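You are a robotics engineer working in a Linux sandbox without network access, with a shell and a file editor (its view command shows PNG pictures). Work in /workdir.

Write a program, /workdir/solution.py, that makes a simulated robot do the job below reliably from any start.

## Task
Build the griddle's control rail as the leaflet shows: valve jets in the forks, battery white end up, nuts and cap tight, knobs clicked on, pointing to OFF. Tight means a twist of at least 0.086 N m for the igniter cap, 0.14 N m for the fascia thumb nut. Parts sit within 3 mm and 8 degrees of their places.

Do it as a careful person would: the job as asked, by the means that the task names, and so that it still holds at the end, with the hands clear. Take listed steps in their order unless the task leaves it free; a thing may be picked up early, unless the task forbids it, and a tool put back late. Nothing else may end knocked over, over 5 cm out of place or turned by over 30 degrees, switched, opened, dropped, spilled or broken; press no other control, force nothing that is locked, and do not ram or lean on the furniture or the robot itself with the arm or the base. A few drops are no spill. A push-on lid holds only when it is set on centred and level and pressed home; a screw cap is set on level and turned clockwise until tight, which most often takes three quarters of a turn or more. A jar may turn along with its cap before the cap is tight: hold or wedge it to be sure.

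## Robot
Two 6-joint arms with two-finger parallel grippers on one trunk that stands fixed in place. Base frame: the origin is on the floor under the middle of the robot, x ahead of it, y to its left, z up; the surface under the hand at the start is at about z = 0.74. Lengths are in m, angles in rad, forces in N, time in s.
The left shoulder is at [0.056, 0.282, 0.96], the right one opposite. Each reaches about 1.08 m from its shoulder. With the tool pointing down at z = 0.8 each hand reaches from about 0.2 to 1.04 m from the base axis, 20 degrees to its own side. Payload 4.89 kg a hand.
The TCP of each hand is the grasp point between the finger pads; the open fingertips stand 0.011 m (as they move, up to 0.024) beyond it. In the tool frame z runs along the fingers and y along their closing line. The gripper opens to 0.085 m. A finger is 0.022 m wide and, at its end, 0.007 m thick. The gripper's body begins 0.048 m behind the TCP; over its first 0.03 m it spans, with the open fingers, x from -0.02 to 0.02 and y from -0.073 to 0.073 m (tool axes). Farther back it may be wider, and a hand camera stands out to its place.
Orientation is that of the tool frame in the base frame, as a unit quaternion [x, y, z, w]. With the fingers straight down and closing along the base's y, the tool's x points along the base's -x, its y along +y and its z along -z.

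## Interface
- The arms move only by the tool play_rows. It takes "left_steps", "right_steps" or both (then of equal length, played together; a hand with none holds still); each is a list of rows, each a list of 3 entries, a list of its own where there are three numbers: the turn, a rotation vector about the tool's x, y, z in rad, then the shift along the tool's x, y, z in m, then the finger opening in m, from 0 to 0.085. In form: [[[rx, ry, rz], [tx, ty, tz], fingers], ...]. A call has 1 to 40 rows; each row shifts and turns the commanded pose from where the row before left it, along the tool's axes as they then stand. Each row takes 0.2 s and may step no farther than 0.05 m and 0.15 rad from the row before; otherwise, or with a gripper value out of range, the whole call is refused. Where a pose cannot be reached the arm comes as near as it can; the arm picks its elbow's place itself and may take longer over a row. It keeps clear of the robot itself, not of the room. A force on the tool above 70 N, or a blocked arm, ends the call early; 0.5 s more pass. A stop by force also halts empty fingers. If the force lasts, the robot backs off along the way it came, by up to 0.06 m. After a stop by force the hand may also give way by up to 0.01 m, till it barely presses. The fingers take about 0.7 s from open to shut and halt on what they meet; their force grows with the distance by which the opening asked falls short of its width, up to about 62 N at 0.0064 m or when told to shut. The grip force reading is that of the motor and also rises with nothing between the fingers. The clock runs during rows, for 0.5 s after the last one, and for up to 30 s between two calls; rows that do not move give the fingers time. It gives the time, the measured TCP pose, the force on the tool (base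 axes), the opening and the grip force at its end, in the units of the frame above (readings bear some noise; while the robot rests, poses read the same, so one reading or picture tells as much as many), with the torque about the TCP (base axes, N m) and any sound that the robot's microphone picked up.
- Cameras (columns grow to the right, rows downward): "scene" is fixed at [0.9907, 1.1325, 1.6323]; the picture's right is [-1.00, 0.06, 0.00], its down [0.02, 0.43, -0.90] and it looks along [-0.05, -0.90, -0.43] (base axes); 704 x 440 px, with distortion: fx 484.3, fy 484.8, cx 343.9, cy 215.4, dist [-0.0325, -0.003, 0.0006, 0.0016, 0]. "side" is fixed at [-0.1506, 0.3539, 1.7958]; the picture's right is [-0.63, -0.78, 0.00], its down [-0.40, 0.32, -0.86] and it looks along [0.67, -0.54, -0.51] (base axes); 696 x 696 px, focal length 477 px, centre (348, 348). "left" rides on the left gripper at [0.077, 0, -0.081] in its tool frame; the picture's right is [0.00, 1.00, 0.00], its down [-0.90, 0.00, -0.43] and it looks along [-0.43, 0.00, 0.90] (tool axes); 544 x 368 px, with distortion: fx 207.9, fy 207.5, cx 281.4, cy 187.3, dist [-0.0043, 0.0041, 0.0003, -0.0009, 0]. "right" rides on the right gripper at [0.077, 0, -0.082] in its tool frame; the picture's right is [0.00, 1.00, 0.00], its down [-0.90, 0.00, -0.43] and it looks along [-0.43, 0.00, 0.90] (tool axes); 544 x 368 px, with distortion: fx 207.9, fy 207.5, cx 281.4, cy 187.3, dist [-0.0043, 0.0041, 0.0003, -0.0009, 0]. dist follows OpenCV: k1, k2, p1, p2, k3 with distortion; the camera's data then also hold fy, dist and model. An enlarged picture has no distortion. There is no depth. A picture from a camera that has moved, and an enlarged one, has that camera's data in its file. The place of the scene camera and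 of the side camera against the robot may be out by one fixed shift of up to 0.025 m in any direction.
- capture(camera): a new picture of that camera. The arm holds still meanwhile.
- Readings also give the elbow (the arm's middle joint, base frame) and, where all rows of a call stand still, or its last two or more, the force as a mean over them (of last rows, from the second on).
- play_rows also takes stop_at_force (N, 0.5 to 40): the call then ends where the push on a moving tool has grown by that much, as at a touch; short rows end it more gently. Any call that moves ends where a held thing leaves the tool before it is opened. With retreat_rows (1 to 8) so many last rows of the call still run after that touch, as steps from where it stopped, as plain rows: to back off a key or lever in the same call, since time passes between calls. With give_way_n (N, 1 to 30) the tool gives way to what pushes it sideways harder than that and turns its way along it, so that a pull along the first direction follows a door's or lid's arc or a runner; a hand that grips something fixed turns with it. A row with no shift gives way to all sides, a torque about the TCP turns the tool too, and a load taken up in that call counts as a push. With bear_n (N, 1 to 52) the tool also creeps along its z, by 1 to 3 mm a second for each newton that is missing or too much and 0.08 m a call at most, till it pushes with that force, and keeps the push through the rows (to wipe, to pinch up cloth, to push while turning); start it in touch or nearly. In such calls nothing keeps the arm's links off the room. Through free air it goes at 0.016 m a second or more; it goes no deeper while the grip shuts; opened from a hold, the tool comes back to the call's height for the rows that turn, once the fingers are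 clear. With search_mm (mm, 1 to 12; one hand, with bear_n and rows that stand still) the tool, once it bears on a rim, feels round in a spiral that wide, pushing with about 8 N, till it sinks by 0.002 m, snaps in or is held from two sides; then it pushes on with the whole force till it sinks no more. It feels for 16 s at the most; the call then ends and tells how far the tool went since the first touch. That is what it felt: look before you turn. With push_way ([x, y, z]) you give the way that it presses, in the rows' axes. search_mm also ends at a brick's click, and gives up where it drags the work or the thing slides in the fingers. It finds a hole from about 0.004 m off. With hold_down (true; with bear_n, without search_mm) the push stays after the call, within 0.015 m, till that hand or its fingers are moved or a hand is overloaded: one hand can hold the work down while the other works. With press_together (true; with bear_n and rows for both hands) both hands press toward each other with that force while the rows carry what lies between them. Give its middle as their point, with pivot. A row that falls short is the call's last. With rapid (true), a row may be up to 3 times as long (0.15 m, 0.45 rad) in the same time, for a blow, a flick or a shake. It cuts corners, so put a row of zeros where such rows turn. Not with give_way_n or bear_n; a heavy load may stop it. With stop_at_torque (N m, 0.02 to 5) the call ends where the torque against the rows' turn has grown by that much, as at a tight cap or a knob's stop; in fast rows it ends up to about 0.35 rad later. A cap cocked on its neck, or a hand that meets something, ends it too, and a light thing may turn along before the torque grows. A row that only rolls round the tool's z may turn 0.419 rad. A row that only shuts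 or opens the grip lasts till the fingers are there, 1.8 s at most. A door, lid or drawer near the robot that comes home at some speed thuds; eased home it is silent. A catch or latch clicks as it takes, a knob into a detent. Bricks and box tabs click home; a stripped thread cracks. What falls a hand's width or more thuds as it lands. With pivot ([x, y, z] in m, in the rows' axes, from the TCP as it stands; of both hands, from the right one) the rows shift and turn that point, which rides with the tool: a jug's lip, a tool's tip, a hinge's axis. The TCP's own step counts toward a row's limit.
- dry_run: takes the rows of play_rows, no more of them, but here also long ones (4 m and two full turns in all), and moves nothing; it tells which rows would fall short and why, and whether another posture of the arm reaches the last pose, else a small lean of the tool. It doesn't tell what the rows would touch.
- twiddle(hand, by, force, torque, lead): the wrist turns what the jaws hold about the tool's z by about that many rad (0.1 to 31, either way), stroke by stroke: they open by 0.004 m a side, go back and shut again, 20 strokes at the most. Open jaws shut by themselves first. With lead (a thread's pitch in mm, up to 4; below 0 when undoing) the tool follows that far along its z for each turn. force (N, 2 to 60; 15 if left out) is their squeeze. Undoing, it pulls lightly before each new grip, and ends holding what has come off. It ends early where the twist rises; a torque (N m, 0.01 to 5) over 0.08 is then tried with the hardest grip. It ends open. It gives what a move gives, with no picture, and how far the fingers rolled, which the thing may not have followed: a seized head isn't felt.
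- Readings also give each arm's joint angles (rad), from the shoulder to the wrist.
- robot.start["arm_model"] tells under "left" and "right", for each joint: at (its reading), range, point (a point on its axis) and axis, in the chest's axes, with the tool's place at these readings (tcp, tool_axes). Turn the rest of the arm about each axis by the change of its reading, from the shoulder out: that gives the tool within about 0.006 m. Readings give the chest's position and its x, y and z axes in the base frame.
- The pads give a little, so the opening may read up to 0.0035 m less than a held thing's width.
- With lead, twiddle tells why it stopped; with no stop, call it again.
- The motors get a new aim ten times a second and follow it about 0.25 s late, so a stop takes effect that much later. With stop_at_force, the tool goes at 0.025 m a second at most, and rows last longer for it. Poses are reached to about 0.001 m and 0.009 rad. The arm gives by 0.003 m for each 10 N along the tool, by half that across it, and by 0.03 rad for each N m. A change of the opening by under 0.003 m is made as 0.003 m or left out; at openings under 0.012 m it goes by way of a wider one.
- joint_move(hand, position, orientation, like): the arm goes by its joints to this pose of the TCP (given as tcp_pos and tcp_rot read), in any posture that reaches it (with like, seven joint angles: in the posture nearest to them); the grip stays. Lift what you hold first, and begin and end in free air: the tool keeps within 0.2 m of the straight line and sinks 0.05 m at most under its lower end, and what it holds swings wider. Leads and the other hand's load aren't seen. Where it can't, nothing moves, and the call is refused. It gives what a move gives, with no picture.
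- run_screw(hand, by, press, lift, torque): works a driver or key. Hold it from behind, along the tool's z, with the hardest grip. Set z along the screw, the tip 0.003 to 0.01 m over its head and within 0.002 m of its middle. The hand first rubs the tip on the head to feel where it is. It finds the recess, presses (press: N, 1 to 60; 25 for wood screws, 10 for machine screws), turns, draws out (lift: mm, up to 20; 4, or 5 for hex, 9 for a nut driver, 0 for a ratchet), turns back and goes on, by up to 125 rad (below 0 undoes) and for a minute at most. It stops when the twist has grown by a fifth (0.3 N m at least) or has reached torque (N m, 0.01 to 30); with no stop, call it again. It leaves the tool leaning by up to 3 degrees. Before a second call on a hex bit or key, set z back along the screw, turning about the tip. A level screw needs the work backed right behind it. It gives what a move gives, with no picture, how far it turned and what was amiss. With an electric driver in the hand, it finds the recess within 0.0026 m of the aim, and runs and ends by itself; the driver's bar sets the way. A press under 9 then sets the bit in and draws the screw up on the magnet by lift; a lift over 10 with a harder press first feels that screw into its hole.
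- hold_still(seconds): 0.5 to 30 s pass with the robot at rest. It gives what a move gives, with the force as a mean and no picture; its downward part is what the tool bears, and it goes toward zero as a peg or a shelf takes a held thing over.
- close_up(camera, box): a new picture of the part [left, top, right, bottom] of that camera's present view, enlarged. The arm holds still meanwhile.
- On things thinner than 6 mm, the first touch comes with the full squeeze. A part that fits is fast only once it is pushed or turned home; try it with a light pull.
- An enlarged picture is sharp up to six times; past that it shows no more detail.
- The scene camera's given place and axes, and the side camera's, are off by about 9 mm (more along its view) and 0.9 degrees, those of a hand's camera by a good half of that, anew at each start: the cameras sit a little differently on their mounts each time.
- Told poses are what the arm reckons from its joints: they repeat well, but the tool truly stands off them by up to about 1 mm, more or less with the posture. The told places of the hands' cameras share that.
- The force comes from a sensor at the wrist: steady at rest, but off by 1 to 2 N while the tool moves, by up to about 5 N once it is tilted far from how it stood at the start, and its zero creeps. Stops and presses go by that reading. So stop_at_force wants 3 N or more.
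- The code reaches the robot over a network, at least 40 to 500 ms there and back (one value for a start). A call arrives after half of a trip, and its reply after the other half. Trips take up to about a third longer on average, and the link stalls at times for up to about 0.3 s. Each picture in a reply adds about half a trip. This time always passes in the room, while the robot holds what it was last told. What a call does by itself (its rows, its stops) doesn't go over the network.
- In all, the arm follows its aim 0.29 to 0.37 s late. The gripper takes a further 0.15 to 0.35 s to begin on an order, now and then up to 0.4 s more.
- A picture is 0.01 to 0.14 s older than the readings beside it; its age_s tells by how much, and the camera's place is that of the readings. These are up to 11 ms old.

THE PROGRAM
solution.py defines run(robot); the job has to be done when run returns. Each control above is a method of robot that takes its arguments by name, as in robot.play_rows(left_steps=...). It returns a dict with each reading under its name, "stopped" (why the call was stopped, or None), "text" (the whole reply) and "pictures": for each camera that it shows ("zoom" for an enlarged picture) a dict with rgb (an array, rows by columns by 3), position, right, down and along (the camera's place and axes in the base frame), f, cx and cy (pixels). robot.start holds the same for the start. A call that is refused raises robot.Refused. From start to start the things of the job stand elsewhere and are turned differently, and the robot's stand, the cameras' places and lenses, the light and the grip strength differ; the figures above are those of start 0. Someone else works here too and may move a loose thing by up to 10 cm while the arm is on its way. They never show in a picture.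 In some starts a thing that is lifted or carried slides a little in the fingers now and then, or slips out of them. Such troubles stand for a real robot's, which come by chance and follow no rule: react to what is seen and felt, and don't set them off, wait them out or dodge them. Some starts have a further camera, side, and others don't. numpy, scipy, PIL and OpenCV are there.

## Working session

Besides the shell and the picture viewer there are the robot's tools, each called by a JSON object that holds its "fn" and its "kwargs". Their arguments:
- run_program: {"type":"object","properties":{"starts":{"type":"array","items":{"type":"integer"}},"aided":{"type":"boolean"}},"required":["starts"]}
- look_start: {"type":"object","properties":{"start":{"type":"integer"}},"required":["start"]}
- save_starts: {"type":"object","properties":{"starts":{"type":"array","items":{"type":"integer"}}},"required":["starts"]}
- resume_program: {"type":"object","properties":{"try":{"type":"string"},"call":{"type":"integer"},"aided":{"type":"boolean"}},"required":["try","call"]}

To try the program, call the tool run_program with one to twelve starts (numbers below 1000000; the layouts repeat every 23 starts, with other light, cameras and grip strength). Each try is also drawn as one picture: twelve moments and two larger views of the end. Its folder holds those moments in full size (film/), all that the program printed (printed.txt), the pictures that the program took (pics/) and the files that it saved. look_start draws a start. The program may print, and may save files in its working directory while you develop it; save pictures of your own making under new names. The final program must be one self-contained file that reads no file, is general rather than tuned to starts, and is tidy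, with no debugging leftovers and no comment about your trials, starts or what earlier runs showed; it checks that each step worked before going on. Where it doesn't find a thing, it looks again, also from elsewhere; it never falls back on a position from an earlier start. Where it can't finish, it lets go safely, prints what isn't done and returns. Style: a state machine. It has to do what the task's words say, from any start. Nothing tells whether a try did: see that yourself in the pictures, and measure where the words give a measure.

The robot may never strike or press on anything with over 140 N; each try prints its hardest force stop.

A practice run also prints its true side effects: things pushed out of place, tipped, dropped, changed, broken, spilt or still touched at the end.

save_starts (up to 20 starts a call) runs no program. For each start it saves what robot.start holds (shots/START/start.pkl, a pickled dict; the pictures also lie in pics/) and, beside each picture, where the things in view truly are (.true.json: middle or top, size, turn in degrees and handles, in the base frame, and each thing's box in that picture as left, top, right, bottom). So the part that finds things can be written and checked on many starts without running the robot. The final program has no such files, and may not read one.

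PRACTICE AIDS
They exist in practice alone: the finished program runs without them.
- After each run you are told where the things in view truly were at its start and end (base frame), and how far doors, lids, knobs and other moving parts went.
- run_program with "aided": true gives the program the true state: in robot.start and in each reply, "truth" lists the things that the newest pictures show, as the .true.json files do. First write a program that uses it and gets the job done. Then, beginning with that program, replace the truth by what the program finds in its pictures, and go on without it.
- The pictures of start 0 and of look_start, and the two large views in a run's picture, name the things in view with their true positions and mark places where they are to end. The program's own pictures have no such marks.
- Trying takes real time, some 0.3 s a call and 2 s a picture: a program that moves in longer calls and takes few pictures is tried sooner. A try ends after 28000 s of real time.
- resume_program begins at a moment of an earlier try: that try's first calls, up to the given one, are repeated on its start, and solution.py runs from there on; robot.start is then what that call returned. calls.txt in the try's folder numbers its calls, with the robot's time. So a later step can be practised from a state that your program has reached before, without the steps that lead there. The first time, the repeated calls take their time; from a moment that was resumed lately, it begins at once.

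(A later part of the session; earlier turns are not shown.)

{"fn": "run_program", "kwargs": {"starts": [115,116,117,118,119,120,121,125,130,132,134,135], "aided": true}}

```text
start 115: the program ran to its end; ended at 1176 s after 462 calls; force stops 0; side effects: none; picture: runs/037_start115/film.png
truly, at the start (base frame, m): gas valve middle [0.934, 0.297, 0.783], turned -42.0 degrees; gas valve middle [0.751, 0.214, 0.783], turned 58.0 degrees; gas valve middle [0.658, 0.285, 0.783], turned 84.0 degrees; gas valve middle [0.839, 0.268, 0.783], turned 95.0 degrees; igniter barrel middle [0.699, 0.148, 0.778], turned -30.0 degrees; igniter battery middle [0.636, 0.017, 0.765], turned -115.0 degrees; control fascia middle [0.925, -0.065, 0.757], turned -90.0 degrees; burner knob middle [0.744, -0.505, 0.753], turned 88.0 degrees; burner knob middle [0.67, -0.471, 0.765], turned 120.0 degrees; burner knob middle [0.894, -0.357, 0.765], turned -160.0 degrees; burner knob middle [0.772, -0.454, 0.765], turned -91.0 degrees; igniter cap middle [0.608, -0.164, 0.754], turned -98.0 degrees; fascia thumb nut middle [0.631, -0.22, 0.747], turned 64.0 degrees; fascia thumb nut middle [0.67, -0.247, 0.759], turned -84.0 degrees; gas rail middle [0.795, -0.052, 0.798], turned -90.0 degrees; griddle board middle [0.81, -0.065, 0.753], turned -90.0 degrees
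truly, at the end (base frame, m): gas valve middle [0.81, 0.014, 0.823], turned -90.0 degrees; gas valve middle [0.81, 0.08, 0.823], turned -89.0 degrees; gas valve middle [0.81, -0.21, 0.823], turned -90.0 degrees; gas valve middle [0.81, -0.145, 0.823], turned -90.0 degrees; igniter barrel middle [0.795, -0.065, 0.818], turned -92.0 degrees; igniter battery middle [0.795, -0.065, 0.829], turned -128.0 degrees; control fascia middle [0.795, -0.064, 0.824], turned -90.0 degrees; burner knob middle [0.796, 0.015, 0.846], turned -90.0 degrees; burner knob middle [0.795, 0.08, 0.846], turned -90.0 degrees; burner knob middle [0.796, -0.21, 0.846], turned -90.0 degrees; burner knob middle [0.796, -0.145, 0.846], turned -91.0 degrees; igniter cap middle [0.795, -0.065, 0.848], turned -137.0 degrees; fascia thumb nut middle [0.795, -0.26, 0.837], turned 28.0 degrees; fascia thumb nut middle [0.795, 0.13, 0.837], turned -90.0 degrees
The control rail is built.

start 116: the program ran to its end; ended at 1386 s after 545 calls; force stops 0; side effects: none; picture: runs/037_start116/film.png
truly, at the start (base frame, m): gas valve middle [0.713, 0.313, 0.783], turned 74.0 degrees; gas valve middle [0.97, 0.321, 0.783], turned -27.0 degrees; gas valve middle [0.731, 0.172, 0.783], turned 88.0 degrees; gas valve middle [0.915, 0.395, 0.783], turned -11.0 degrees; igniter barrel middle [0.804, 0.339, 0.778], turned -104.0 degrees; igniter battery middle [0.657, -0.087, 0.765], turned 153.0 degrees; control fascia middle [0.975, -0.015, 0.757], turned -90.0 degrees; burner knob middle [0.669, -0.297, 0.753], turned -26.0 degrees; burner knob middle [0.781, -0.301, 0.765], turned 13.0 degrees; burner knob middle [0.934, -0.371, 0.765], turned 159.0 degrees; burner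 knob middle [0.84, -0.405, 0.765], turned -80.0 degrees; igniter cap middle [0.709, -0.062, 0.766], turned -108.0 degrees; fascia thumb nut middle [0.657, -0.028, 0.747], turned 150.0 degrees; fascia thumb nut middle [0.74, -0.2, 0.759], turned -90.0 degrees
truly, at the end (base frame, m): gas valve middle [0.859, 0.065, 0.823], turned -90.0 degrees; gas valve middle [0.859, -0.161, 0.823], turned -90.0 degrees; gas valve middle [0.859, -0.095, 0.823], turned -90.0 degrees; gas valve middle [0.859, 0.13, 0.823], turned -90.0 degrees; igniter barrel middle [0.844, -0.015, 0.818], turned 178.0 degrees; igniter battery middle [0.844, -0.015, 0.829], turned 139.0 degrees; control fascia middle [0.844, -0.016, 0.824], turned -90.0 degrees; burner knob middle [0.844, -0.16, 0.846], turned -90.0 degrees; burner knob middle [0.845, 0.13, 0.846], turned -90.0 degrees; burner knob middle [0.844, 0.065, 0.846], turned -90.0 degrees; burner knob middle [0.844, -0.096, 0.846], turned -91.0 degrees; igniter cap middle [0.844, -0.015, 0.848], turned -150.0 degrees; fascia thumb nut middle [0.844, 0.18, 0.837], turned 153.0 degrees; fascia thumb nut middle [0.844, -0.21, 0.837], turned -120.0 degrees
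line_up: the valve slipped from the fingers
The control rail is built.

start 117: the program ran to its end; ended at 2582 s after 1086 calls; force stops 0; side effects: none; picture: runs/037_start117/film.png
truly, at the start (base frame, m): gas valve middle [0.894, 0.22, 0.783], turned 30.0 degrees; gas valve middle [0.711, 0.277, 0.783], turned -176.0 degrees; gas valve middle [0.693, 0.104, 0.783], turned -55.0 degrees; gas valve middle [0.774, 0.275, 0.783], turned 21.0 degrees; igniter barrel middle [0.712, -0.026, 0.778], turned 55.0 degrees; igniter battery middle [0.708, -0.1, 0.777], turned 168.0 degrees; control fascia middle [0.925, -0.115, 0.757], turned -90.0 degrees; burner knob middle [0.662, -0.521, 0.765], turned -147.0 degrees; burner knob middle [0.703, -0.331, 0.765], turned -41.0 degrees; burner knob middle [0.876, -0.508, 0.765], turned -52.0 degrees; burner knob middle [0.919, -0.447, 0.765], turned 166.0 degrees; igniter cap middle [0.606, -0.162, 0.754], turned 72.0 degrees; fascia thumb nut middle [0.626, -0.086, 0.747], turned 157.0 degrees; fascia thumb nut middle [0.664, -0.011, 0.759], turned 77.0 degrees; gas rail middle [0.795, -0.102, 0.798], turned -90.0 degrees
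truly, at the end (base frame, m): gas valve middle [0.81, -0.034, 0.823], turned -88.0 degrees; gas valve middle [0.811, -0.194, 0.823], turned -88.0 degrees; gas valve middle [0.811, -0.259, 0.823], turned -88.0 degrees; gas valve middle [0.811, 0.031, 0.823], turned -88.0 degrees; igniter barrel middle [0.796, -0.115, 0.818], turned 0.0 degrees; igniter battery middle [0.708, -0.1, 0.777], turned 168.0 degrees; control fascia middle [0.796, -0.115, 0.824], turned -90.0 degrees; burner knob middle [0.662, -0.52, 0.765], turned -147.0 degrees; burner knob middle [0.703, -0.331, 0.765], turned -41.0 degrees; burner knob middle [0.876, -0.508, 0.765], turned -52.0 degrees; burner knob middle [0.919, -0.447, 0.765], turned 166.0 degrees; igniter cap middle [0.606, -0.162, 0.754], turned 72.0 degrees; fascia thumb nut middle [0.795, -0.31, 0.837], turned 122.0 degrees; fascia thumb nut middle [0.681, 0.036, 0.763], turned -180.0 degrees
line_up: the nut slipped from the fingers
choose: no loose nut is known
choose: no loose nut is known
pick: the nut is not where it was
pick: the nut is not where it was
choose: there is no way to take a nut
choose: no loose nut is known
pick: the nut is not where it was
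choose: no loose nut is known
Not done: nut, battery, cap, knob

start 118: the program ran to its end; ended at 1599 s after 601 calls; force stops 0; side effects: none; picture: runs/037_start118/film.png
truly, at the start (base frame, m): gas valve middle [0.663, 0.076, 0.783], turned 102.0 degrees; gas valve middle [0.927, 0.276, 0.783], turned 121.0 degrees; gas valve middle [0.658, 0.382, 0.783], turned 136.0 degrees; gas valve middle [0.813, 0.291, 0.767], turned 68.0 degrees; igniter barrel middle [0.655, 0.305, 0.778], turned -13.0 degrees; igniter battery middle [0.617, -0.027, 0.765], turned -152.0 degrees; control fascia middle [0.925, -0.015, 0.757], turned -90.0 degrees; burner knob middle [0.606, -0.292, 0.753], turned -108.0 degrees; burner knob middle [0.774, -0.468, 0.753], turned 156.0 degrees; burner knob middle [0.869, -0.33, 0.765], turned 99.0 degrees; burner knob middle [0.755, -0.292, 0.765], turned 135.0 degrees; igniter cap middle [0.599, -0.113, 0.754], turned 24.0 degrees; fascia thumb nut middle [0.636, 0.018, 0.75], turned -92.0 degrees; fascia thumb nut middle [0.657, -0.195, 0.759], turned 117.0 degrees; gas rail middle [0.795, -0.002, 0.798], turned -90.0 degrees
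truly, at the end (base frame, m): gas valve middle [0.811, -0.16, 0.823], turned -90.0 degrees; gas valve middle [0.811, -0.095, 0.823], turned -90.0 degrees; gas valve middle [0.811, 0.065, 0.823], turned -89.0 degrees; gas valve middle [0.81, 0.13, 0.823], turned -90.0 degrees; igniter barrel middle [0.796, -0.015, 0.818], turned -2.0 degrees; igniter battery middle [0.795, -0.014, 0.829], turned -164.0 degrees; control fascia middle [0.796, -0.015, 0.824], turned -90.0 degrees; burner knob middle [0.796, 0.13, 0.846], turned -90.0 degrees; burner knob middle [0.796, -0.095, 0.846], turned -90.0 degrees; burner knob middle [0.796, -0.16, 0.846], turned -91.0 degrees; burner knob middle [0.796, 0.065, 0.846], turned -90.0 degrees; igniter cap middle [0.796, -0.015, 0.848], turned -85.0 degrees; fascia thumb nut middle [0.796, -0.21, 0.837], turned -146.0 degrees; fascia thumb nut middle [0.795, 0.18, 0.837], turned 133.0 degrees
line_up: the valve slipped from the fingers
pick: the fingers met something on the way to the valve
pick: the fingers did not close well on the nut
The control rail is built.

start 119: the program ran to its end; ended at 1249 s after 473 calls; force stops 0; side effects: none; picture: runs/037_start119/film.png
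truly, at the start (base frame, m): gas valve middle [0.823, 0.279, 0.783], turned -121.0 degrees; gas valve middle [0.912, 0.191, 0.783], turned 61.0 degrees; gas valve middle [0.67, 0.132, 0.783], turned 60.0 degrees; gas valve middle [0.763, 0.304, 0.783], turned -21.0 degrees; igniter barrel middle [0.735, 0.208, 0.778], turned 127.0 degrees; igniter battery middle [0.61, -0.146, 0.765], turned 130.0 degrees; control fascia middle [0.961, -0.076, 0.752], turned 92.0 degrees; burner knob middle [0.731, -0.557, 0.753], turned -93.0 degrees; burner knob middle [0.626, -0.457, 0.753], turned -29.0 degrees; burner knob middle [0.879, -0.45, 0.765], turned 141.0 degrees; burner knob middle [0.924, -0.38, 0.765], turned 175.0 degrees; igniter cap middle [0.617, -0.276, 0.754], turned 151.0 degrees; fascia thumb nut middle [0.624, -0.233, 0.747], turned 177.0 degrees; fascia thumb nut middle [0.69, -0.3, 0.759], turned -90.0 degrees; gas rail middle [0.795, -0.102, 0.798], turned -90.0 degrees; griddle board middle [0.81, -0.115, 0.753], turned -90.0 degrees
truly, at the end (base frame, m): gas valve middle [0.81, 0.03, 0.823], turned -90.0 degrees; gas valve middle [0.81, -0.196, 0.823], turned -91.0 degrees; gas valve middle [0.81, -0.261, 0.823], turned -90.0 degrees; gas valve middle [0.81, -0.035, 0.823], turned -90.0 degrees; igniter barrel middle [0.795, -0.115, 0.818], turned 88.0 degrees; igniter battery middle [0.795, -0.116, 0.829], turned 141.0 degrees; control fascia middle [0.796, -0.116, 0.824], turned -90.0 degrees; burner knob middle [0.796, 0.03, 0.846], turned -90.0 degrees; burner knob middle [0.796, -0.035, 0.846], turned -91.0 degrees; burner knob middle [0.796, -0.196, 0.846], turned -90.0 degrees; burner knob middle [0.796, -0.261, 0.846], turned -91.0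 degrees; igniter cap middle [0.795, -0.115, 0.848], turned 133.0 degrees; fascia thumb nut middle [0.796, 0.08, 0.837], turned -177.0 degrees; fascia thumb nut middle [0.795, -0.31, 0.837], turned -113.0 degrees
The control rail is built.

start 120: the program ran to its end; ended at 1694 s after 620 calls; force stops 0; side effects: none; picture: runs/037_start120/film.png
truly, at the start (base frame, m): gas valve middle [0.867, 0.33, 0.783], turned -144.0 degrees; gas valve middle [0.787, 0.327, 0.783], turned -76.0 degrees; gas valve middle [0.799, 0.423, 0.783], turned 154.0 degrees; gas valve middle [0.696, 0.154, 0.783], turned 75.0 degrees; igniter barrel middle [0.68, 0.243, 0.778], turned 150.0 degrees; igniter battery middle [0.635, -0.082, 0.765], turned -55.0 degrees; control fascia middle [0.902, 0.073, 0.757], turned 92.0 degrees; burner knob middle [0.617, -0.25, 0.753], turned 176.0 degrees; burner knob middle [0.72, -0.396, 0.76], turned -35.0 degrees; burner knob middle [0.753, -0.298, 0.765], turned -106.0 degrees; burner knob middle [0.839, -0.337, 0.765], turned 47.0 degrees; igniter cap middle [0.679, -0.089, 0.766], turned -41.0 degrees; fascia thumb nut middle [0.626, 0.006, 0.751], turned 92.0 degrees; fascia thumb nut middle [0.69, -0.15, 0.759], turned -90.0 degrees
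truly, at the end (base frame, m): gas valve middle [0.811, 0.115, 0.823], turned -90.0 degrees; gas valve middle [0.81, 0.18, 0.823], turned -90.0 degrees; gas valve middle [0.81, -0.045, 0.823], turned -90.0 degrees; gas valve middle [0.811, -0.109, 0.823], turned -90.0 degrees; igniter barrel middle [0.795, 0.035, 0.818], turned 88.0 degrees; igniter battery middle [0.796, 0.035, 0.829], turned -66.0 degrees; control fascia middle [0.796, 0.036, 0.824], turned -90.0 degrees; burner knob middle [0.796, 0.18, 0.846], turned -89.0 degrees; burner knob middle [0.796, 0.115, 0.846], turned -90.0 degrees; burner knob middle [0.796, -0.045, 0.846], turned -89.0 degrees; burner knob middle [0.796, -0.11, 0.846], turned -91.0 degrees; igniter cap middle [0.795, 0.035, 0.848], turned -79.0 degrees; fascia thumb nut middle [0.796, -0.16, 0.837], turned -26.0 degrees; fascia thumb nut middle [0.795, 0.23, 0.837], turned -78.0 degrees
pick: the fingers did not close well on the nut
pick: the fingers met something on the way to the nut
The control rail is built.

start 121: the program ran to its end; ended at 1286 s after 474 calls; force stops 0; side effects: none; picture: runs/037_start121/film.png
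truly, at the start (base frame, m): gas valve middle [0.868, 0.283, 0.783], turned -90.0 degrees; gas valve middle [0.645, 0.246, 0.783], turned 50.0 degrees; gas valve middle [0.739, 0.199, 0.783], turned 155.0 degrees; gas valve middle [0.942, 0.195, 0.783], turned 124.0 degrees; igniter barrel middle [0.686, 0.096, 0.778], turned -124.0 degrees; igniter battery middle [0.705, -0.135, 0.777], turned -97.0 degrees; control fascia middle [0.96, -0.139, 0.752], turned 90.0 degrees; burner knob middle [0.844, -0.529, 0.765], turned 13.0 degrees; burner knob middle [0.723, -0.388, 0.765], turned -2.0 degrees; burner knob middle [0.835, -0.391, 0.765], turned 92.0 degrees; burner knob middle [0.937, -0.407, 0.765], turned 131.0 degrees; igniter cap middle [0.624, -0.141, 0.754], turned 146.0 degrees; fascia thumb nut middle [0.653, -0.073, 0.759], turned -34.0 degrees; fascia thumb nut middle [0.69, -0.3, 0.759], turned -90.0 degrees; gas rail middle [0.795, -0.102, 0.798], turned -90.0 degrees
truly, at the end (base frame, m): gas valve middle [0.81, 0.029, 0.823], turned -91.0 degrees; gas valve middle [0.81, -0.261, 0.823], turned -90.0 degrees; gas valve middle [0.81, -0.036, 0.823], turned -90.0 degrees; gas valve middle [0.81, -0.196, 0.823], turned -90.0 degrees; igniter barrel middle [0.795, -0.116, 0.818], turned 178.0 degrees; igniter battery middle [0.795, -0.116, 0.829], turned -89.0 degrees; control fascia middle [0.795, -0.117, 0.824], turned -90.0 degrees; burner knob middle [0.795, 0.029, 0.846], turned -91.0 degrees; burner knob middle [0.795, -0.261, 0.846], turned -90.0 degrees; burner knob middle [0.795, -0.196, 0.846], turned -91.0 degrees; burner knob middle [0.795, -0.036, 0.846], turned -91.0 degrees; igniter cap middle [0.795, -0.116, 0.848], turned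 106.0 degrees; fascia thumb nut middle [0.795, -0.311, 0.837], turned -75.0 degrees; fascia thumb nut middle [0.795, 0.079, 0.837], turned -81.0 degrees
pick: the knob slipped from the fingers
The control rail is built.

start 125: the program ran to its end; ended at 1316 s after 439 calls; force stops 0; side effects: none; picture: runs/037_start125/film.png
truly, at the start (base frame, m): gas valve middle [0.674, -0.062, 0.783], turned -90.0 degrees; gas valve middle [0.739, 0.167, 0.783], turned 79.0 degrees; gas valve middle [0.66, 0.128, 0.783], turned 140.0 degrees; gas valve middle [0.907, 0.226, 0.783], turned -154.0 degrees; igniter barrel middle [0.796, 0.249, 0.778], turned -138.0 degrees; igniter battery middle [0.607, -0.235, 0.765], turned 130.0 degrees; control fascia middle [0.925, -0.165, 0.757], turned -90.0 degrees; burner knob middle [0.747, -0.594, 0.76], turned 8.0 degrees; burner knob middle [0.719, -0.42, 0.765], turned -74.0 degrees; burner knob middle [0.751, -0.497, 0.765], turned -82.0 degrees; burner knob middle [0.881, -0.453, 0.765], turned 21.0 degrees; igniter cap middle [0.695, -0.287, 0.766], turned -44.0 degrees; fascia thumb nut middle [0.617, -0.187, 0.747], turned -154.0 degrees; fascia thumb nut middle [0.69, -0.35, 0.759], turned -90.0 degrees
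truly, at the end (base frame, m): gas valve middle [0.81, -0.02, 0.823], turned -90.0 degrees; gas valve middle [0.81, -0.244, 0.823], turned -90.0 degrees; gas valve middle [0.81, -0.309, 0.823], turned -91.0 degrees; gas valve middle [0.81, -0.084, 0.823], turned -90.0 degrees; igniter barrel middle [0.795, -0.164, 0.818], turned 88.0 degrees; igniter battery middle [0.795, -0.164, 0.829], turned 138.0 degrees; control fascia middle [0.796, -0.164, 0.824], turned -90.0 degrees; burner knob middle [0.795, -0.309, 0.846], turned -91.0 degrees; burner knob middle [0.796, -0.02, 0.846], turned -90.0 degrees; burner knob middle [0.796, -0.244, 0.846], turned -90.0 degrees; burner knob middle [0.796, -0.084, 0.846], turned -91.0 degrees; igniter cap middle [0.795, -0.164, 0.848], turned -74.0 degrees; fascia thumb nut middle [0.795, -0.359, 0.837], turned -179.0 degrees; fascia thumb nut middle [0.795, 0.031, 0.837], turned -91.0 degrees
pick: the fingers met something on the way to the nut
The control rail is built.

start 130: the program ran to its end; ended at 1586 s after 663 calls; force stops 0; side effects: none; picture: runs/037_start130/film.png
truly, at the start (base frame, m): gas valve middle [0.743, 0.321, 0.783], turned 14.0 degrees; gas valve middle [0.933, 0.341, 0.783], turned -48.0 degrees; gas valve middle [0.922, 0.237, 0.783], turned 159.0 degrees; gas valve middle [0.997, 0.264, 0.783], turned -149.0 degrees; igniter barrel middle [0.715, 0.253, 0.778], turned 174.0 degrees; igniter battery middle [0.668, -0.029, 0.747], turned -92.0 degrees; control fascia middle [0.975, -0.065, 0.757], turned -90.0 degrees; burner knob middle [0.816, -0.517, 0.753], turned -20.0 degrees; burner knob middle [0.758, -0.354, 0.765], turned 104.0 degrees; burner knob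 middle [0.907, -0.351, 0.765], turned -150.0 degrees; burner knob middle [0.95, -0.438, 0.765], turned -156.0 degrees; igniter cap middle [0.76, -0.017, 0.766], turned -105.0 degrees; fascia thumb nut middle [0.666, -0.164, 0.747], turned -20.0 degrees; fascia thumb nut middle [0.744, -0.262, 0.759], turned 12.0 degrees; gas rail middle [0.845, -0.052, 0.798], turned -90.0 degrees; griddle board middle [0.86, -0.065, 0.753], turned -90.0 degrees
truly, at the end (base frame, m): gas valve middle [0.86, 0.08, 0.823], turned -90.0 degrees; gas valve middle [0.86, -0.145, 0.823], turned -90.0 degrees; gas valve middle [0.86, 0.015, 0.823], turned -90.0 degrees; gas valve middle [0.86, -0.21, 0.823], turned -90.0 degrees; igniter barrel middle [0.845, -0.065, 0.818], turned -2.0 degrees; igniter battery middle [0.845, -0.066, 0.829], turned 144.0 degrees; control fascia middle [0.844, -0.064, 0.824], turned -90.0 degrees; burner knob middle [0.845, -0.145, 0.846], turned -91.0 degrees; burner knob middle [0.845, 0.015, 0.846], turned -90.0 degrees; burner knob middle [0.845, -0.21, 0.846], turned -89.0 degrees; burner knob middle [0.846, 0.08, 0.846], turned -90.0 degrees; igniter cap middle [0.845, -0.065, 0.848], turned -87.0 degrees; fascia thumb nut middle [0.845, 0.13, 0.837], turned -28.0 degrees; fascia thumb nut middle [0.845, -0.26, 0.837], turned -16.0 degrees
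line_up: the valve slipped from the fingers
line_up: the valve slipped from the fingers
line_up: the knob slipped from the fingers
set_down: the knob slipped from the fingers
The control rail is built.

start 132: the program ran to its end; ended at 1814 s after 653 calls; force stops 0; side effects: none; picture: runs/037_start132/film.png
truly, at the start (base frame, m): gas valve middle [0.759, 0.16, 0.783], turned 86.0 degrees; gas valve middle [0.901, 0.269, 0.783], turned 28.0 degrees; gas valve middle [0.678, 0.137, 0.783], turned 157.0 degrees; gas valve middle [0.703, 0.246, 0.783], turned 5.0 degrees; igniter barrel middle [0.882, 0.212, 0.778], turned -179.0 degrees; igniter battery middle [0.682, -0.105, 0.777], turned -73.0 degrees; control fascia middle [0.925, -0.115, 0.757], turned -90.0 degrees; burner knob middle [0.772, -0.556, 0.753], turned -131.0 degrees; burner knob middle [0.693, -0.572, 0.755], turned -156.0 degrees; burner knob middle [0.936, -0.373, 0.765], turned -63.0 degrees; burner knob middle [0.913, -0.454, 0.765], turned -118.0 degrees; igniter cap middle [0.616, -0.178, 0.755], turned 86.0 degrees; fascia thumb nut middle [0.7, -0.143, 0.759], turned 83.0 degrees; fascia thumb nut middle [0.667, -0.304, 0.759], turned 37.0 degrees; gas rail middle [0.795, -0.102, 0.798], turned -90.0 degrees
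truly, at the end (base frame, m): gas valve middle [0.81, 0.03, 0.823], turned -90.0 degrees; gas valve middle [0.81, -0.035, 0.823], turned -90.0 degrees; gas valve middle [0.81, -0.195, 0.823], turned -90.0 degrees; gas valve middle [0.81, -0.26, 0.823], turned -89.0 degrees; igniter barrel middle [0.795, -0.115, 0.818], turned 88.0 degrees; igniter battery middle [0.795, -0.115, 0.829], turned -72.0 degrees; control fascia middle [0.795, -0.114, 0.824], turned -90.0 degrees; burner knob middle [0.796, 0.03, 0.846], turned -90.0 degrees; burner knob middle [0.795, -0.26, 0.846], turned -91.0 degrees; burner knob middle [0.795, -0.035, 0.846], turned -90.0 degrees; burner knob middle [0.795, -0.195, 0.846], turned -90.0 degrees; igniter cap middle [0.795, -0.115, 0.848], turned -105.0 degrees; fascia thumb nut middle [0.794, -0.31, 0.837], turned -39.0 degrees; fascia thumb nut middle [0.795, 0.08, 0.837], turned 40.0 degrees
pick: the fingers did not close well on the barrel
line_up: the valve slipped from the fingers
pick: the valve is not where it was
pick: the fascia slipped from the fingers
The control rail is built.

start 134: the program ran to its end; ended at 1249 s after 475 calls; force stops 0; side effects: none; picture: runs/037_start134/film.png
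truly, at the start (base frame, m): gas valve middle [0.852, 0.228, 0.783], turned -83.0 degrees; gas valve middle [0.774, 0.173, 0.783], turned 35.0 degrees; gas valve middle [0.738, 0.001, 0.783], turned 164.0 degrees; gas valve middle [0.972, 0.226, 0.783], turned -66.0 degrees; igniter barrel middle [0.74, 0.094, 0.778], turned 166.0 degrees; igniter battery middle [0.687, -0.227, 0.765], turned 156.0 degrees; control fascia middle [1.011, -0.244, 0.752], turned -91.0 degrees; burner knob middle [0.886, -0.614, 0.753], turned 16.0 degrees; burner knob middle [0.756, -0.449, 0.765], turned 159.0 degrees; burner knob middle [0.958, -0.548, 0.765], turned 33.0 degrees; burner knob middle [0.82, -0.484, 0.765], turned -122.0 degrees; igniter cap middle [0.739, -0.284, 0.766], turned 91.0 degrees; fascia thumb nut middle [0.671, -0.155, 0.747], turned 162.0 degrees; fascia thumb nut middle [0.74, -0.35, 0.759], turned -90.0 degrees; gas rail middle [0.845, -0.152, 0.798], turned -90.0 degrees; griddle board middle [0.86, -0.165, 0.753], turned -90.0 degrees
truly, at the end (base frame, m): gas valve middle [0.861, -0.245, 0.823], turned -90.0 degrees; gas valve middle [0.86, -0.021, 0.823], turned -91.0 degrees; gas valve middle [0.86, -0.311, 0.823], turned -90.0 degrees; gas valve middle [0.86, -0.086, 0.823], turned -90.0 degrees; igniter barrel middle [0.845, -0.165, 0.818], turned 88.0 degrees; igniter battery middle [0.845, -0.165, 0.829], turned 154.0 degrees; control fascia middle [0.846, -0.166, 0.824], turned -90.0 degrees; burner knob middle [0.846, -0.021, 0.846], turned -90.0 degrees; burner knob middle [0.846, -0.245, 0.846], turned -90.0 degrees; burner knob middle [0.846, -0.311, 0.846], turned -91.0 degrees; burner knob middle [0.846, -0.086, 0.846], turned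 -90.0 degrees; igniter cap middle [0.845, -0.165, 0.848], turned 49.0 degrees; fascia thumb nut middle [0.845, -0.36, 0.837], turned 131.0 degrees; fascia thumb nut middle [0.846, 0.03, 0.837], turned -72.0 degrees
The control rail is built.

start 135: the program ran to its end; ended at 1638 s after 621 calls; force stops 0; side effects: none; picture: runs/037_start135/film.png
truly, at the start (base frame, m): gas valve middle [0.754, 0.387, 0.783], turned 127.0 degrees; gas valve middle [0.753, 0.306, 0.783], turned 2.0 degrees; gas valve middle [0.938, 0.404, 0.783], turned -52.0 degrees; gas valve middle [0.829, 0.276, 0.783], turned -71.0 degrees; igniter barrel middle [0.743, 0.085, 0.778], turned 79.0 degrees; igniter battery middle [0.714, -0.104, 0.777], turned 41.0 degrees; control fascia middle [0.972, 0.011, 0.757], turned 94.0 degrees; burner knob middle [0.698, -0.365, 0.765], turned -34.0 degrees; burner knob middle [0.846, -0.454, 0.753], turned 65.0 degrees; burner knob middle [0.963, -0.324, 0.765], turned -156.0 degrees; burner knob middle [0.968, -0.248, 0.765], turned 49.0 degrees; igniter cap middle [0.659, 0.031, 0.754], turned -73.0 degrees; fascia thumb nut middle [0.657, -0.055, 0.747], turned -102.0 degrees; fascia thumb nut middle [0.74, -0.2, 0.759], turned -90.0 degrees; gas rail middle [0.845, -0.002, 0.798], turned -90.0 degrees; griddle board middle [0.86, -0.015, 0.753], turned -90.0 degrees
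truly, at the end (base frame, m): gas valve middle [0.86, 0.064, 0.823], turned -90.0 degrees; gas valve middle [0.859, -0.161, 0.823], turned -90.0 degrees; gas valve middle [0.859, -0.096, 0.823], turned -90.0 degrees; gas valve middle [0.859, 0.13, 0.823], turned -90.0 degrees; igniter barrel middle [0.845, -0.015, 0.818], turned -2.0 degrees; igniter battery middle [0.844, -0.015, 0.829], turned 49.0 degrees; control fascia middle [0.844, -0.015, 0.824], turned -90.0 degrees; burner knob middle [0.845, -0.096, 0.846], turned -90.0 degrees; burner knob middle [0.845, -0.16, 0.846], turned -90.0 degrees; burner knob middle [0.845, 0.13, 0.846], turned -91.0 degrees; burner knob middle [0.845, 0.064, 0.846], turned -91.0 degrees; igniter cap middle [0.845, -0.015, 0.848], turned -116.0 degrees; fascia thumb nut middle [0.845, 0.18, 0.837], turned -90.0 degrees; fascia thumb nut middle [0.844, -0.21, 0.837], turned -113.0 degrees
pick: the valve slipped from the fingers
line_up: the valve slipped from the fingers
pick: the valve is not where it was
The control rail is built.
```

```bash
cd /workdir/runs/037_start117; ls | head -30; grep -nE "SETBACK|DONE|MOVE|inspect|HAVE nut|refound nut" log.txt | sed -n 1,200p | cut -c1-200 | awk 'NR>40' | head -150
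```

```text
after_114.jpg
after_132.jpg
after_152.jpg
after_171.jpg
after_204.jpg
after_254.jpg
after_285.jpg
calls.txt
film
film.png
hold_105.pk
hold_123.pk
hold_142.pk
hold_161.pk
hold_180.pk
hold_195.pk
hold_219.pk
hold_225.pk
hold_228.pk
hold_232.pk
hold_238.pk
hold_241.pk
hold_245.pk
hold_263.pk
hold_501.pk
log.txt
pics
present_105.jpg
present_123.jpg
present_142.jpg
562:[321] inspect [0.6677 0.0366 0.765 ] ['nut', 'battery'] nut [660.5  22.4 759.7] yaw 23.9 tilt 180.0 s 0.58
567:[325] inspect [0.816 0.119 0.765] ['nut'] none
572:[329] inspect [0.7724 0.1154 0.765 ] ['nut'] none
577:[333] inspect [0.7762 0.0997 0.765 ] ['barrel', 'cap', 'nut'] none
582:[337] inspect [0.8157 0.0998 0.765 ] ['barrel', 'cap', 'nut'] none
588:[342] inspect [ 0.797  -0.3054  0.8418] ['nut'] none
593:[346] inspect [ 0.797  -0.2574  0.8418] ['nut'] none
598:[350] inspect [ 0.7969 -0.2094  0.8418] ['nut'] none
603:[354] inspect [ 0.7969 -0.1614  0.8418] ['nut'] none
608:[358] inspect [ 0.7968 -0.1134  0.8418] ['nut'] nut [ 797.  -113.9  836.9] yaw -164.9 tilt 171.4 s 0.55
613:[362] inspect [ 0.7968 -0.0654  0.8418] ['nut'] none
618:[366] inspect [ 0.7967 -0.0174  0.8418] ['nut'] none
624:[371] inspect [0.7967 0.0306 0.8418] ['nut'] none
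629:[375] inspect [0.7967 0.0786 0.8418] ['nut'] none
638:[375] SETBACK no loose nut is known
664:[391] inspect [ 0.7662 -0.1892  0.765 ] ['nut', 'barrel', 'cap'] none
670:[396] inspect [0.6607 0.0202 0.765 ] ['nut', 'battery', 'valve'] nut [660.3  22.3 759.5] yaw 100.6 tilt 180.0 s 0.58
675:[400] inspect [0.8133 0.1011 0.765 ] ['nut', 'barrel', 'cap'] none
680:[404] inspect [0.7713 0.1187 0.765 ] ['nut'] none
686:[409] inspect [ 0.7615 -0.0004  0.765 ] ['nut'] nut [766.9  -9.6 765. ] yaw 179.7 tilt 109.5 s 0.45
691:[413] inspect [ 0.7624 -0.1669  0.765 ] ['nut', 'barrel', 'cap'] none
696:[417] inspect [ 0.7657 -0.2026  0.765 ] ['nut', 'barrel', 'cap'] none
701:[421] inspect [ 0.7632 -0.2585  0.765 ] ['nut'] none
706:[425] inspect [ 0.7634 -0.2259  0.765 ] ['nut', 'barrel', 'cap'] none
711:[429] inspect [ 0.7666 -0.15    0.765 ] ['nut', 'barrel', 'cap'] none
716:[433] inspect [ 0.7629 -0.0409  0.765 ] ['nut'] none
721:[437] inspect [ 0.7613 -0.1202  0.765 ] ['nut'] none
727:[442] inspect [0.8139 0.1188 0.765 ] ['nut'] none
732:[446] inspect [0.7617 0.0812 0.765 ] ['nut'] none
737:[450] inspect [0.7613 0.0335 0.765 ] ['nut'] none
742:[454] inspect [0.775 0.099 0.765] ['barrel', 'cap', 'nut'] none
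748:[459] inspect [ 0.7975 -0.3057  0.8418] ['nut'] none
753:[463] inspect [ 0.7973 -0.2577  0.8418] ['nut'] none
758:[467] inspect [ 0.7971 -0.2097  0.8418] ['nut'] none
763:[471] inspect [ 0.7969 -0.1617  0.8418] ['nut'] none
768:[475] inspect [ 0.7967 -0.1137  0.8418] ['nut'] nut [ 796.5 -113.9  836.7] yaw -51.9 tilt 180.0 s 0.56
773:[479] inspect [ 0.7966 -0.0657  0.8418] ['nut'] none
778:[483] inspect [ 0.7964 -0.0177  0.8418] ['nut'] none
784:[488] inspect [0.7962 0.0303 0.8418] ['nut'] none
789:[492] inspect [0.796  0.0783 0.8418] ['nut'] none
796:[492] HAVE nut [660.3  22.3 759.5] yaw 100.6 tilt 180.0 s 0.58
799:[492] MOVE nut [660.3  22.3 759.5] yaw 100.6 tilt 180.0 s 0.58 ('left', False, 0.004) [0.6838 0.0431 0.7663]
803:[494] refound nut [660.4  22.5 759.5] yaw 101.4 tilt 180.0 s 0.52 [ 0.1198  0.117  -0.0314]
824:[510] inspect [0.6839 0.0353 0.7663] ['nut'] none
826:[510] SETBACK no loose nut is known
854:[528] inspect [0.689  0.0446 0.765 ] ['nut', 'barrel', 'cap'] nut [679.2  44.4 759.9] yaw 59.3 tilt 28.5 s 0.46
859:[532] inspect [0.7696 0.1157 0.765 ] ['nut'] none
864:[536] inspect [0.7788 0.1048 0.765 ] ['barrel', 'cap', 'nut'] none
869:[540] inspect [0.8149 0.102  0.765 ] ['barrel', 'cap', 'nut'] none
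874:[544] inspect [0.8161 0.1169 0.765 ] ['nut'] none
880:[549] inspect [ 0.709  -0.0759  0.765 ] ['nut'] nut [702.9 -78.7 770.3] yaw -170.7 tilt 109.6 s 0.50
885:[553] inspect [ 0.7969 -0.3055  0.8418] ['nut'] none
890:[557] inspect [ 0.7968 -0.2575  0.8418] ['nut'] none
895:[561] inspect [ 0.7967 -0.2095  0.8418] ['nut'] none
900:[565] inspect [ 0.7966 -0.1615  0.8418] ['nut'] none
905:[569] inspect [ 0.7965 -0.1135  0.8418] ['nut'] nut [ 797.  -113.2  834.8] yaw -98.5 tilt 163.2 s 0.59
910:[573] inspect [ 0.7964 -0.0655  0.8418] ['nut'] none
915:[577] inspect [ 0.7963 -0.0175  0.8418] ['nut'] none
921:[582] inspect [0.7962 0.0305 0.8418] ['nut'] none
926:[586] inspect [0.7961 0.0785 0.8418] ['nut'] none
933:[586] HAVE nut [702.9 -78.7 770.3] yaw -170.7 tilt 109.6 s 0.50
936:[586] MOVE nut [702.9 -78.7 770.3] yaw -170.7 tilt 109.6 s 0.50 ('left', False, 0.004) [0.6863 0.1047 0.7678]
940:[588] refound nut [702.4 -78.8 770.3] yaw -170.5 tilt 109.4 s 0.23 [-0.5766 -0.1133 -0.0005]
941:[588] SETBACK the nut is not where it was
969:[606] inspect [0.6871 0.046  0.765 ] ['nut', 'barrel', 'cap'] none
974:[610] inspect [0.6819 0.0339 0.765 ] ['nut', 'battery', 'valve'] none
979:[614] inspect [0.772  0.1163 0.765 ] ['nut'] none
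984:[618] inspect [0.8155 0.1198 0.765 ] ['nut'] none
989:[622] inspect [0.8167 0.099  0.765 ] ['barrel', 'cap', 'nut'] none
994:[626] inspect [0.7756 0.0989 0.765 ] ['barrel', 'cap', 'nut'] none
1000:[631] inspect [ 0.708 -0.079  0.765] ['nut'] nut [705.  -80.6 762.7] yaw -173.2 tilt 104.9 s 0.49
1005:[635] inspect [ 0.7151 -0.3056  0.765 ] ['nut'] none
1010:[639] inspect [ 0.7957 -0.3329  0.765 ] ['nut'] none
1015:[643] inspect [ 0.797  -0.3055  0.8418] ['nut'] none
1020:[647] inspect [ 0.7969 -0.2575  0.8418] ['nut'] none
1025:[651] inspect [ 0.7969 -0.2095  0.8418] ['nut'] none
1030:[655] inspect [ 0.7969 -0.1615  0.8418] ['nut'] none
1035:[659] inspect [ 0.7968 -0.1135  0.8418] ['nut'] nut [ 796.5 -113.9  836.7] yaw -74.3 tilt 180.0 s 0.55
1040:[663] inspect [ 0.7968 -0.0655  0.8418] ['nut'] none
1045:[667] inspect [ 0.7968 -0.0175  0.8418] ['nut'] none
1051:[672] inspect [0.7967 0.0305 0.8418] ['nut'] none
1056:[676] inspect [0.7967 0.0785 0.8418] ['nut'] none
1063:[676] HAVE nut [705.  -80.6 762.7] yaw -173.2 tilt 104.9 s 0.49
1066:[676] MOVE nut [705.  -80.6 762.7] yaw -173.2 tilt 104.9 s 0.49 ('left', False, 0.0025) [0.6867 0.1047 0.7669]
1070:[678] refound nut [705.  -80.3 762.7] yaw -172.7 tilt 105.2 s 0.21 [0.0391 0.3217 0.0108]
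1071:[678] SETBACK the nut is not where it was
1098:[695] inspect [ 0.7656 -0.1975  0.765 ] ['nut', 'barrel', 'cap'] none
1103:[699] inspect [ 0.7662 -0.2393  0.765 ] ['nut', 'barrel', 'cap'] none
1108:[703] inspect [ 0.7659 -0.2598  0.765 ] ['nut', 'barrel', 'cap'] nut [ 767.4 -254.6  764. ] yaw -179.1 tilt 107.7 s 0.47
1113:[707] inspect [ 0.7627 -0.2231  0.765 ] ['nut'] none
1119:[712] inspect [0.6859 0.0416 0.765 ] ['nut', 'battery'] none
1124:[716] inspect [0.8151 0.0994 0.765 ] ['nut', 'barrel', 'cap'] none
1129:[720] inspect [0.7728 0.1209 0.765 ] ['nut'] none
1134:[724] inspect [0.765  0.0012 0.765 ] ['nut', 'barrel', 'cap'] none
1139:[728] inspect [0.8139 0.119  0.765 ] ['nut'] none
1144:[732] inspect [0.7641 0.0791 0.765 ] ['nut', 'barrel', 'cap'] none
1149:[736] inspect [0.7611 0.0338 0.765 ] ['nut'] none
1154:[740] inspect [0.7749 0.0993 0.765 ] ['barrel', 'cap', 'nut'] none
1159:[744] inspect [0.7653 0.1107 0.765 ] ['nut'] none
1165:[749] inspect [ 0.7614 -0.0629  0.765 ] ['nut', 'barrel', 'cap'] none
1170:[753] inspect [ 0.7616 -0.0328  0.765 ] ['nut'] none
1175:[757] inspect [ 0.7623 -0.1331  0.765 ] ['nut', 'barrel', 'cap'] none
1180:[761] inspect [ 0.7613 -0.1622  0.765 ] ['nut'] none
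1185:[765] inspect [ 0.7654 -0.1045  0.765 ] ['barrel', 'cap', 'nut'] none
1190:[769] inspect [ 0.7975 -0.3055  0.8418] ['nut'] none
1195:[773] inspect [ 0.7973 -0.2575  0.8418] ['nut'] none
1200:[777] inspect [ 0.7972 -0.2095  0.8418] ['nut'] none
1205:[781] inspect [ 0.797  -0.1615  0.8418] ['nut'] none
1210:[785] inspect [ 0.7968 -0.1135  0.8418] ['nut'] nut [ 796.3 -114.4  834.1] yaw -125.2 tilt 1.5 s 0.51
1215:[789] inspect [ 0.7967 -0.0655  0.8418] ['nut'] none
1220:[793] inspect [ 0.7965 -0.0175  0.8418] ['nut'] none
1226:[798] inspect [0.7964 0.0305 0.8418] ['nut'] none
1231:[802] inspect [0.7962 0.0785 0.8418] ['nut'] none
1238:[802] HAVE nut [ 767.4 -254.6  764. ] yaw -179.1 tilt 107.7 s 0.47
1241:[802] SETBACK there is no way to take a nut
1267:[818] inspect [ 0.7107 -0.0871  0.765 ] ['nut', 'barrel', 'cap'] none
1273:[823] inspect [0.6819 0.0351 0.765 ] ['nut', 'battery', 'valve'] none
1278:[827] inspect [0.7695 0.1156 0.765 ] ['nut'] none
1283:[831] inspect [0.7788 0.1048 0.765 ] ['barrel', 'cap', 'nut'] none
1288:[835] inspect [0.8174 0.1169 0.765 ] ['nut'] none
1293:[839] inspect [0.8162 0.102  0.765 ] ['barrel', 'cap', 'nut'] none
1299:[844] inspect [ 0.7968 -0.3055  0.8418] ['nut'] none
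1304:[848] inspect [ 0.7967 -0.2575  0.8418] ['nut'] none
1309:[852] inspect [ 0.7967 -0.2095  0.8418] ['nut'] none
1314:[856] inspect [ 0.7966 -0.1615  0.8418] ['nut'] none
1319:[860] inspect [ 0.7965 -0.1135  0.8418] ['nut'] nut [ 797.3 -112.8  833.7] yaw -104.8 tilt 161.1 s 0.57
1324:[864] inspect [ 0.7965 -0.0655  0.8418] ['nut'] none
1329:[868] inspect [ 0.7964 -0.0175  0.8418] ['nut'] none
1335:[873] inspect [0.7964 0.0305 0.8418] ['nut'] none
1340:[877] inspect [0.7963 0.0785 0.8418] ['nut'] none
1349:[877] SETBACK no loose nut is known
1376:[894] inspect [0.6877 0.0455 0.765 ] ['nut'] nut [678.8  45.  763.1] yaw 38.4 tilt 164.4 s 0.47
1381:[898] inspect [0.6803 0.0294 0.765 ] ['nut', 'battery', 'valve'] nut [679.8  41.2 759.8] yaw 115.7 tilt 0.0 s 0.46
1386:[902] inspect [0.7723 0.1144 0.765 ] ['nut'] none
1392:[907] inspect [ 0.7078 -0.0792  0.765 ] ['nut'] none
1397:[911] inspect [ 0.7145 -0.3052  0.765 ] ['nut'] none
1403:[916] inspect [0.8173 0.1164 0.765 ] ['nut', 'barrel', 'cap'] none
1408:[920] inspect [0.8171 0.099  0.765 ] ['barrel', 'cap', 'nut'] none
1413:[924] inspect [0.776  0.0987 0.765 ] ['barrel', 'cap', 'nut'] none
1418:[928] inspect [0.7265 0.2642 0.765 ] ['nut'] none
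1424:[933] inspect [ 0.797  -0.3055  0.8418] ['nut'] none
1429:[937] inspect [ 0.797  -0.2575  0.8418] ['nut'] none
1434:[941] inspect [ 0.797  -0.2095  0.8418] ['nut'] none
1439:[945] inspect [ 0.797  -0.1615  0.8418] ['nut'] none
1444:[949] inspect [ 0.797  -0.1135  0.8418] ['nut'] nut [ 797.2 -112.9  834.2] yaw -100.6 tilt 161.7 s 0.57
1449:[953] inspect [ 0.797  -0.0655  0.8418] ['nut'] none
1454:[957] inspect [ 0.7969 -0.0175  0.8418] ['nut'] none
1460:[962] inspect [0.7969 0.0305 0.8418] ['nut'] none
1465:[966] inspect [0.7969 0.0785 0.8418] ['nut'] none
1472:[966] HAVE nut [678.8  45.  763.1] yaw 38.4 tilt 164.4 s 0.47
```

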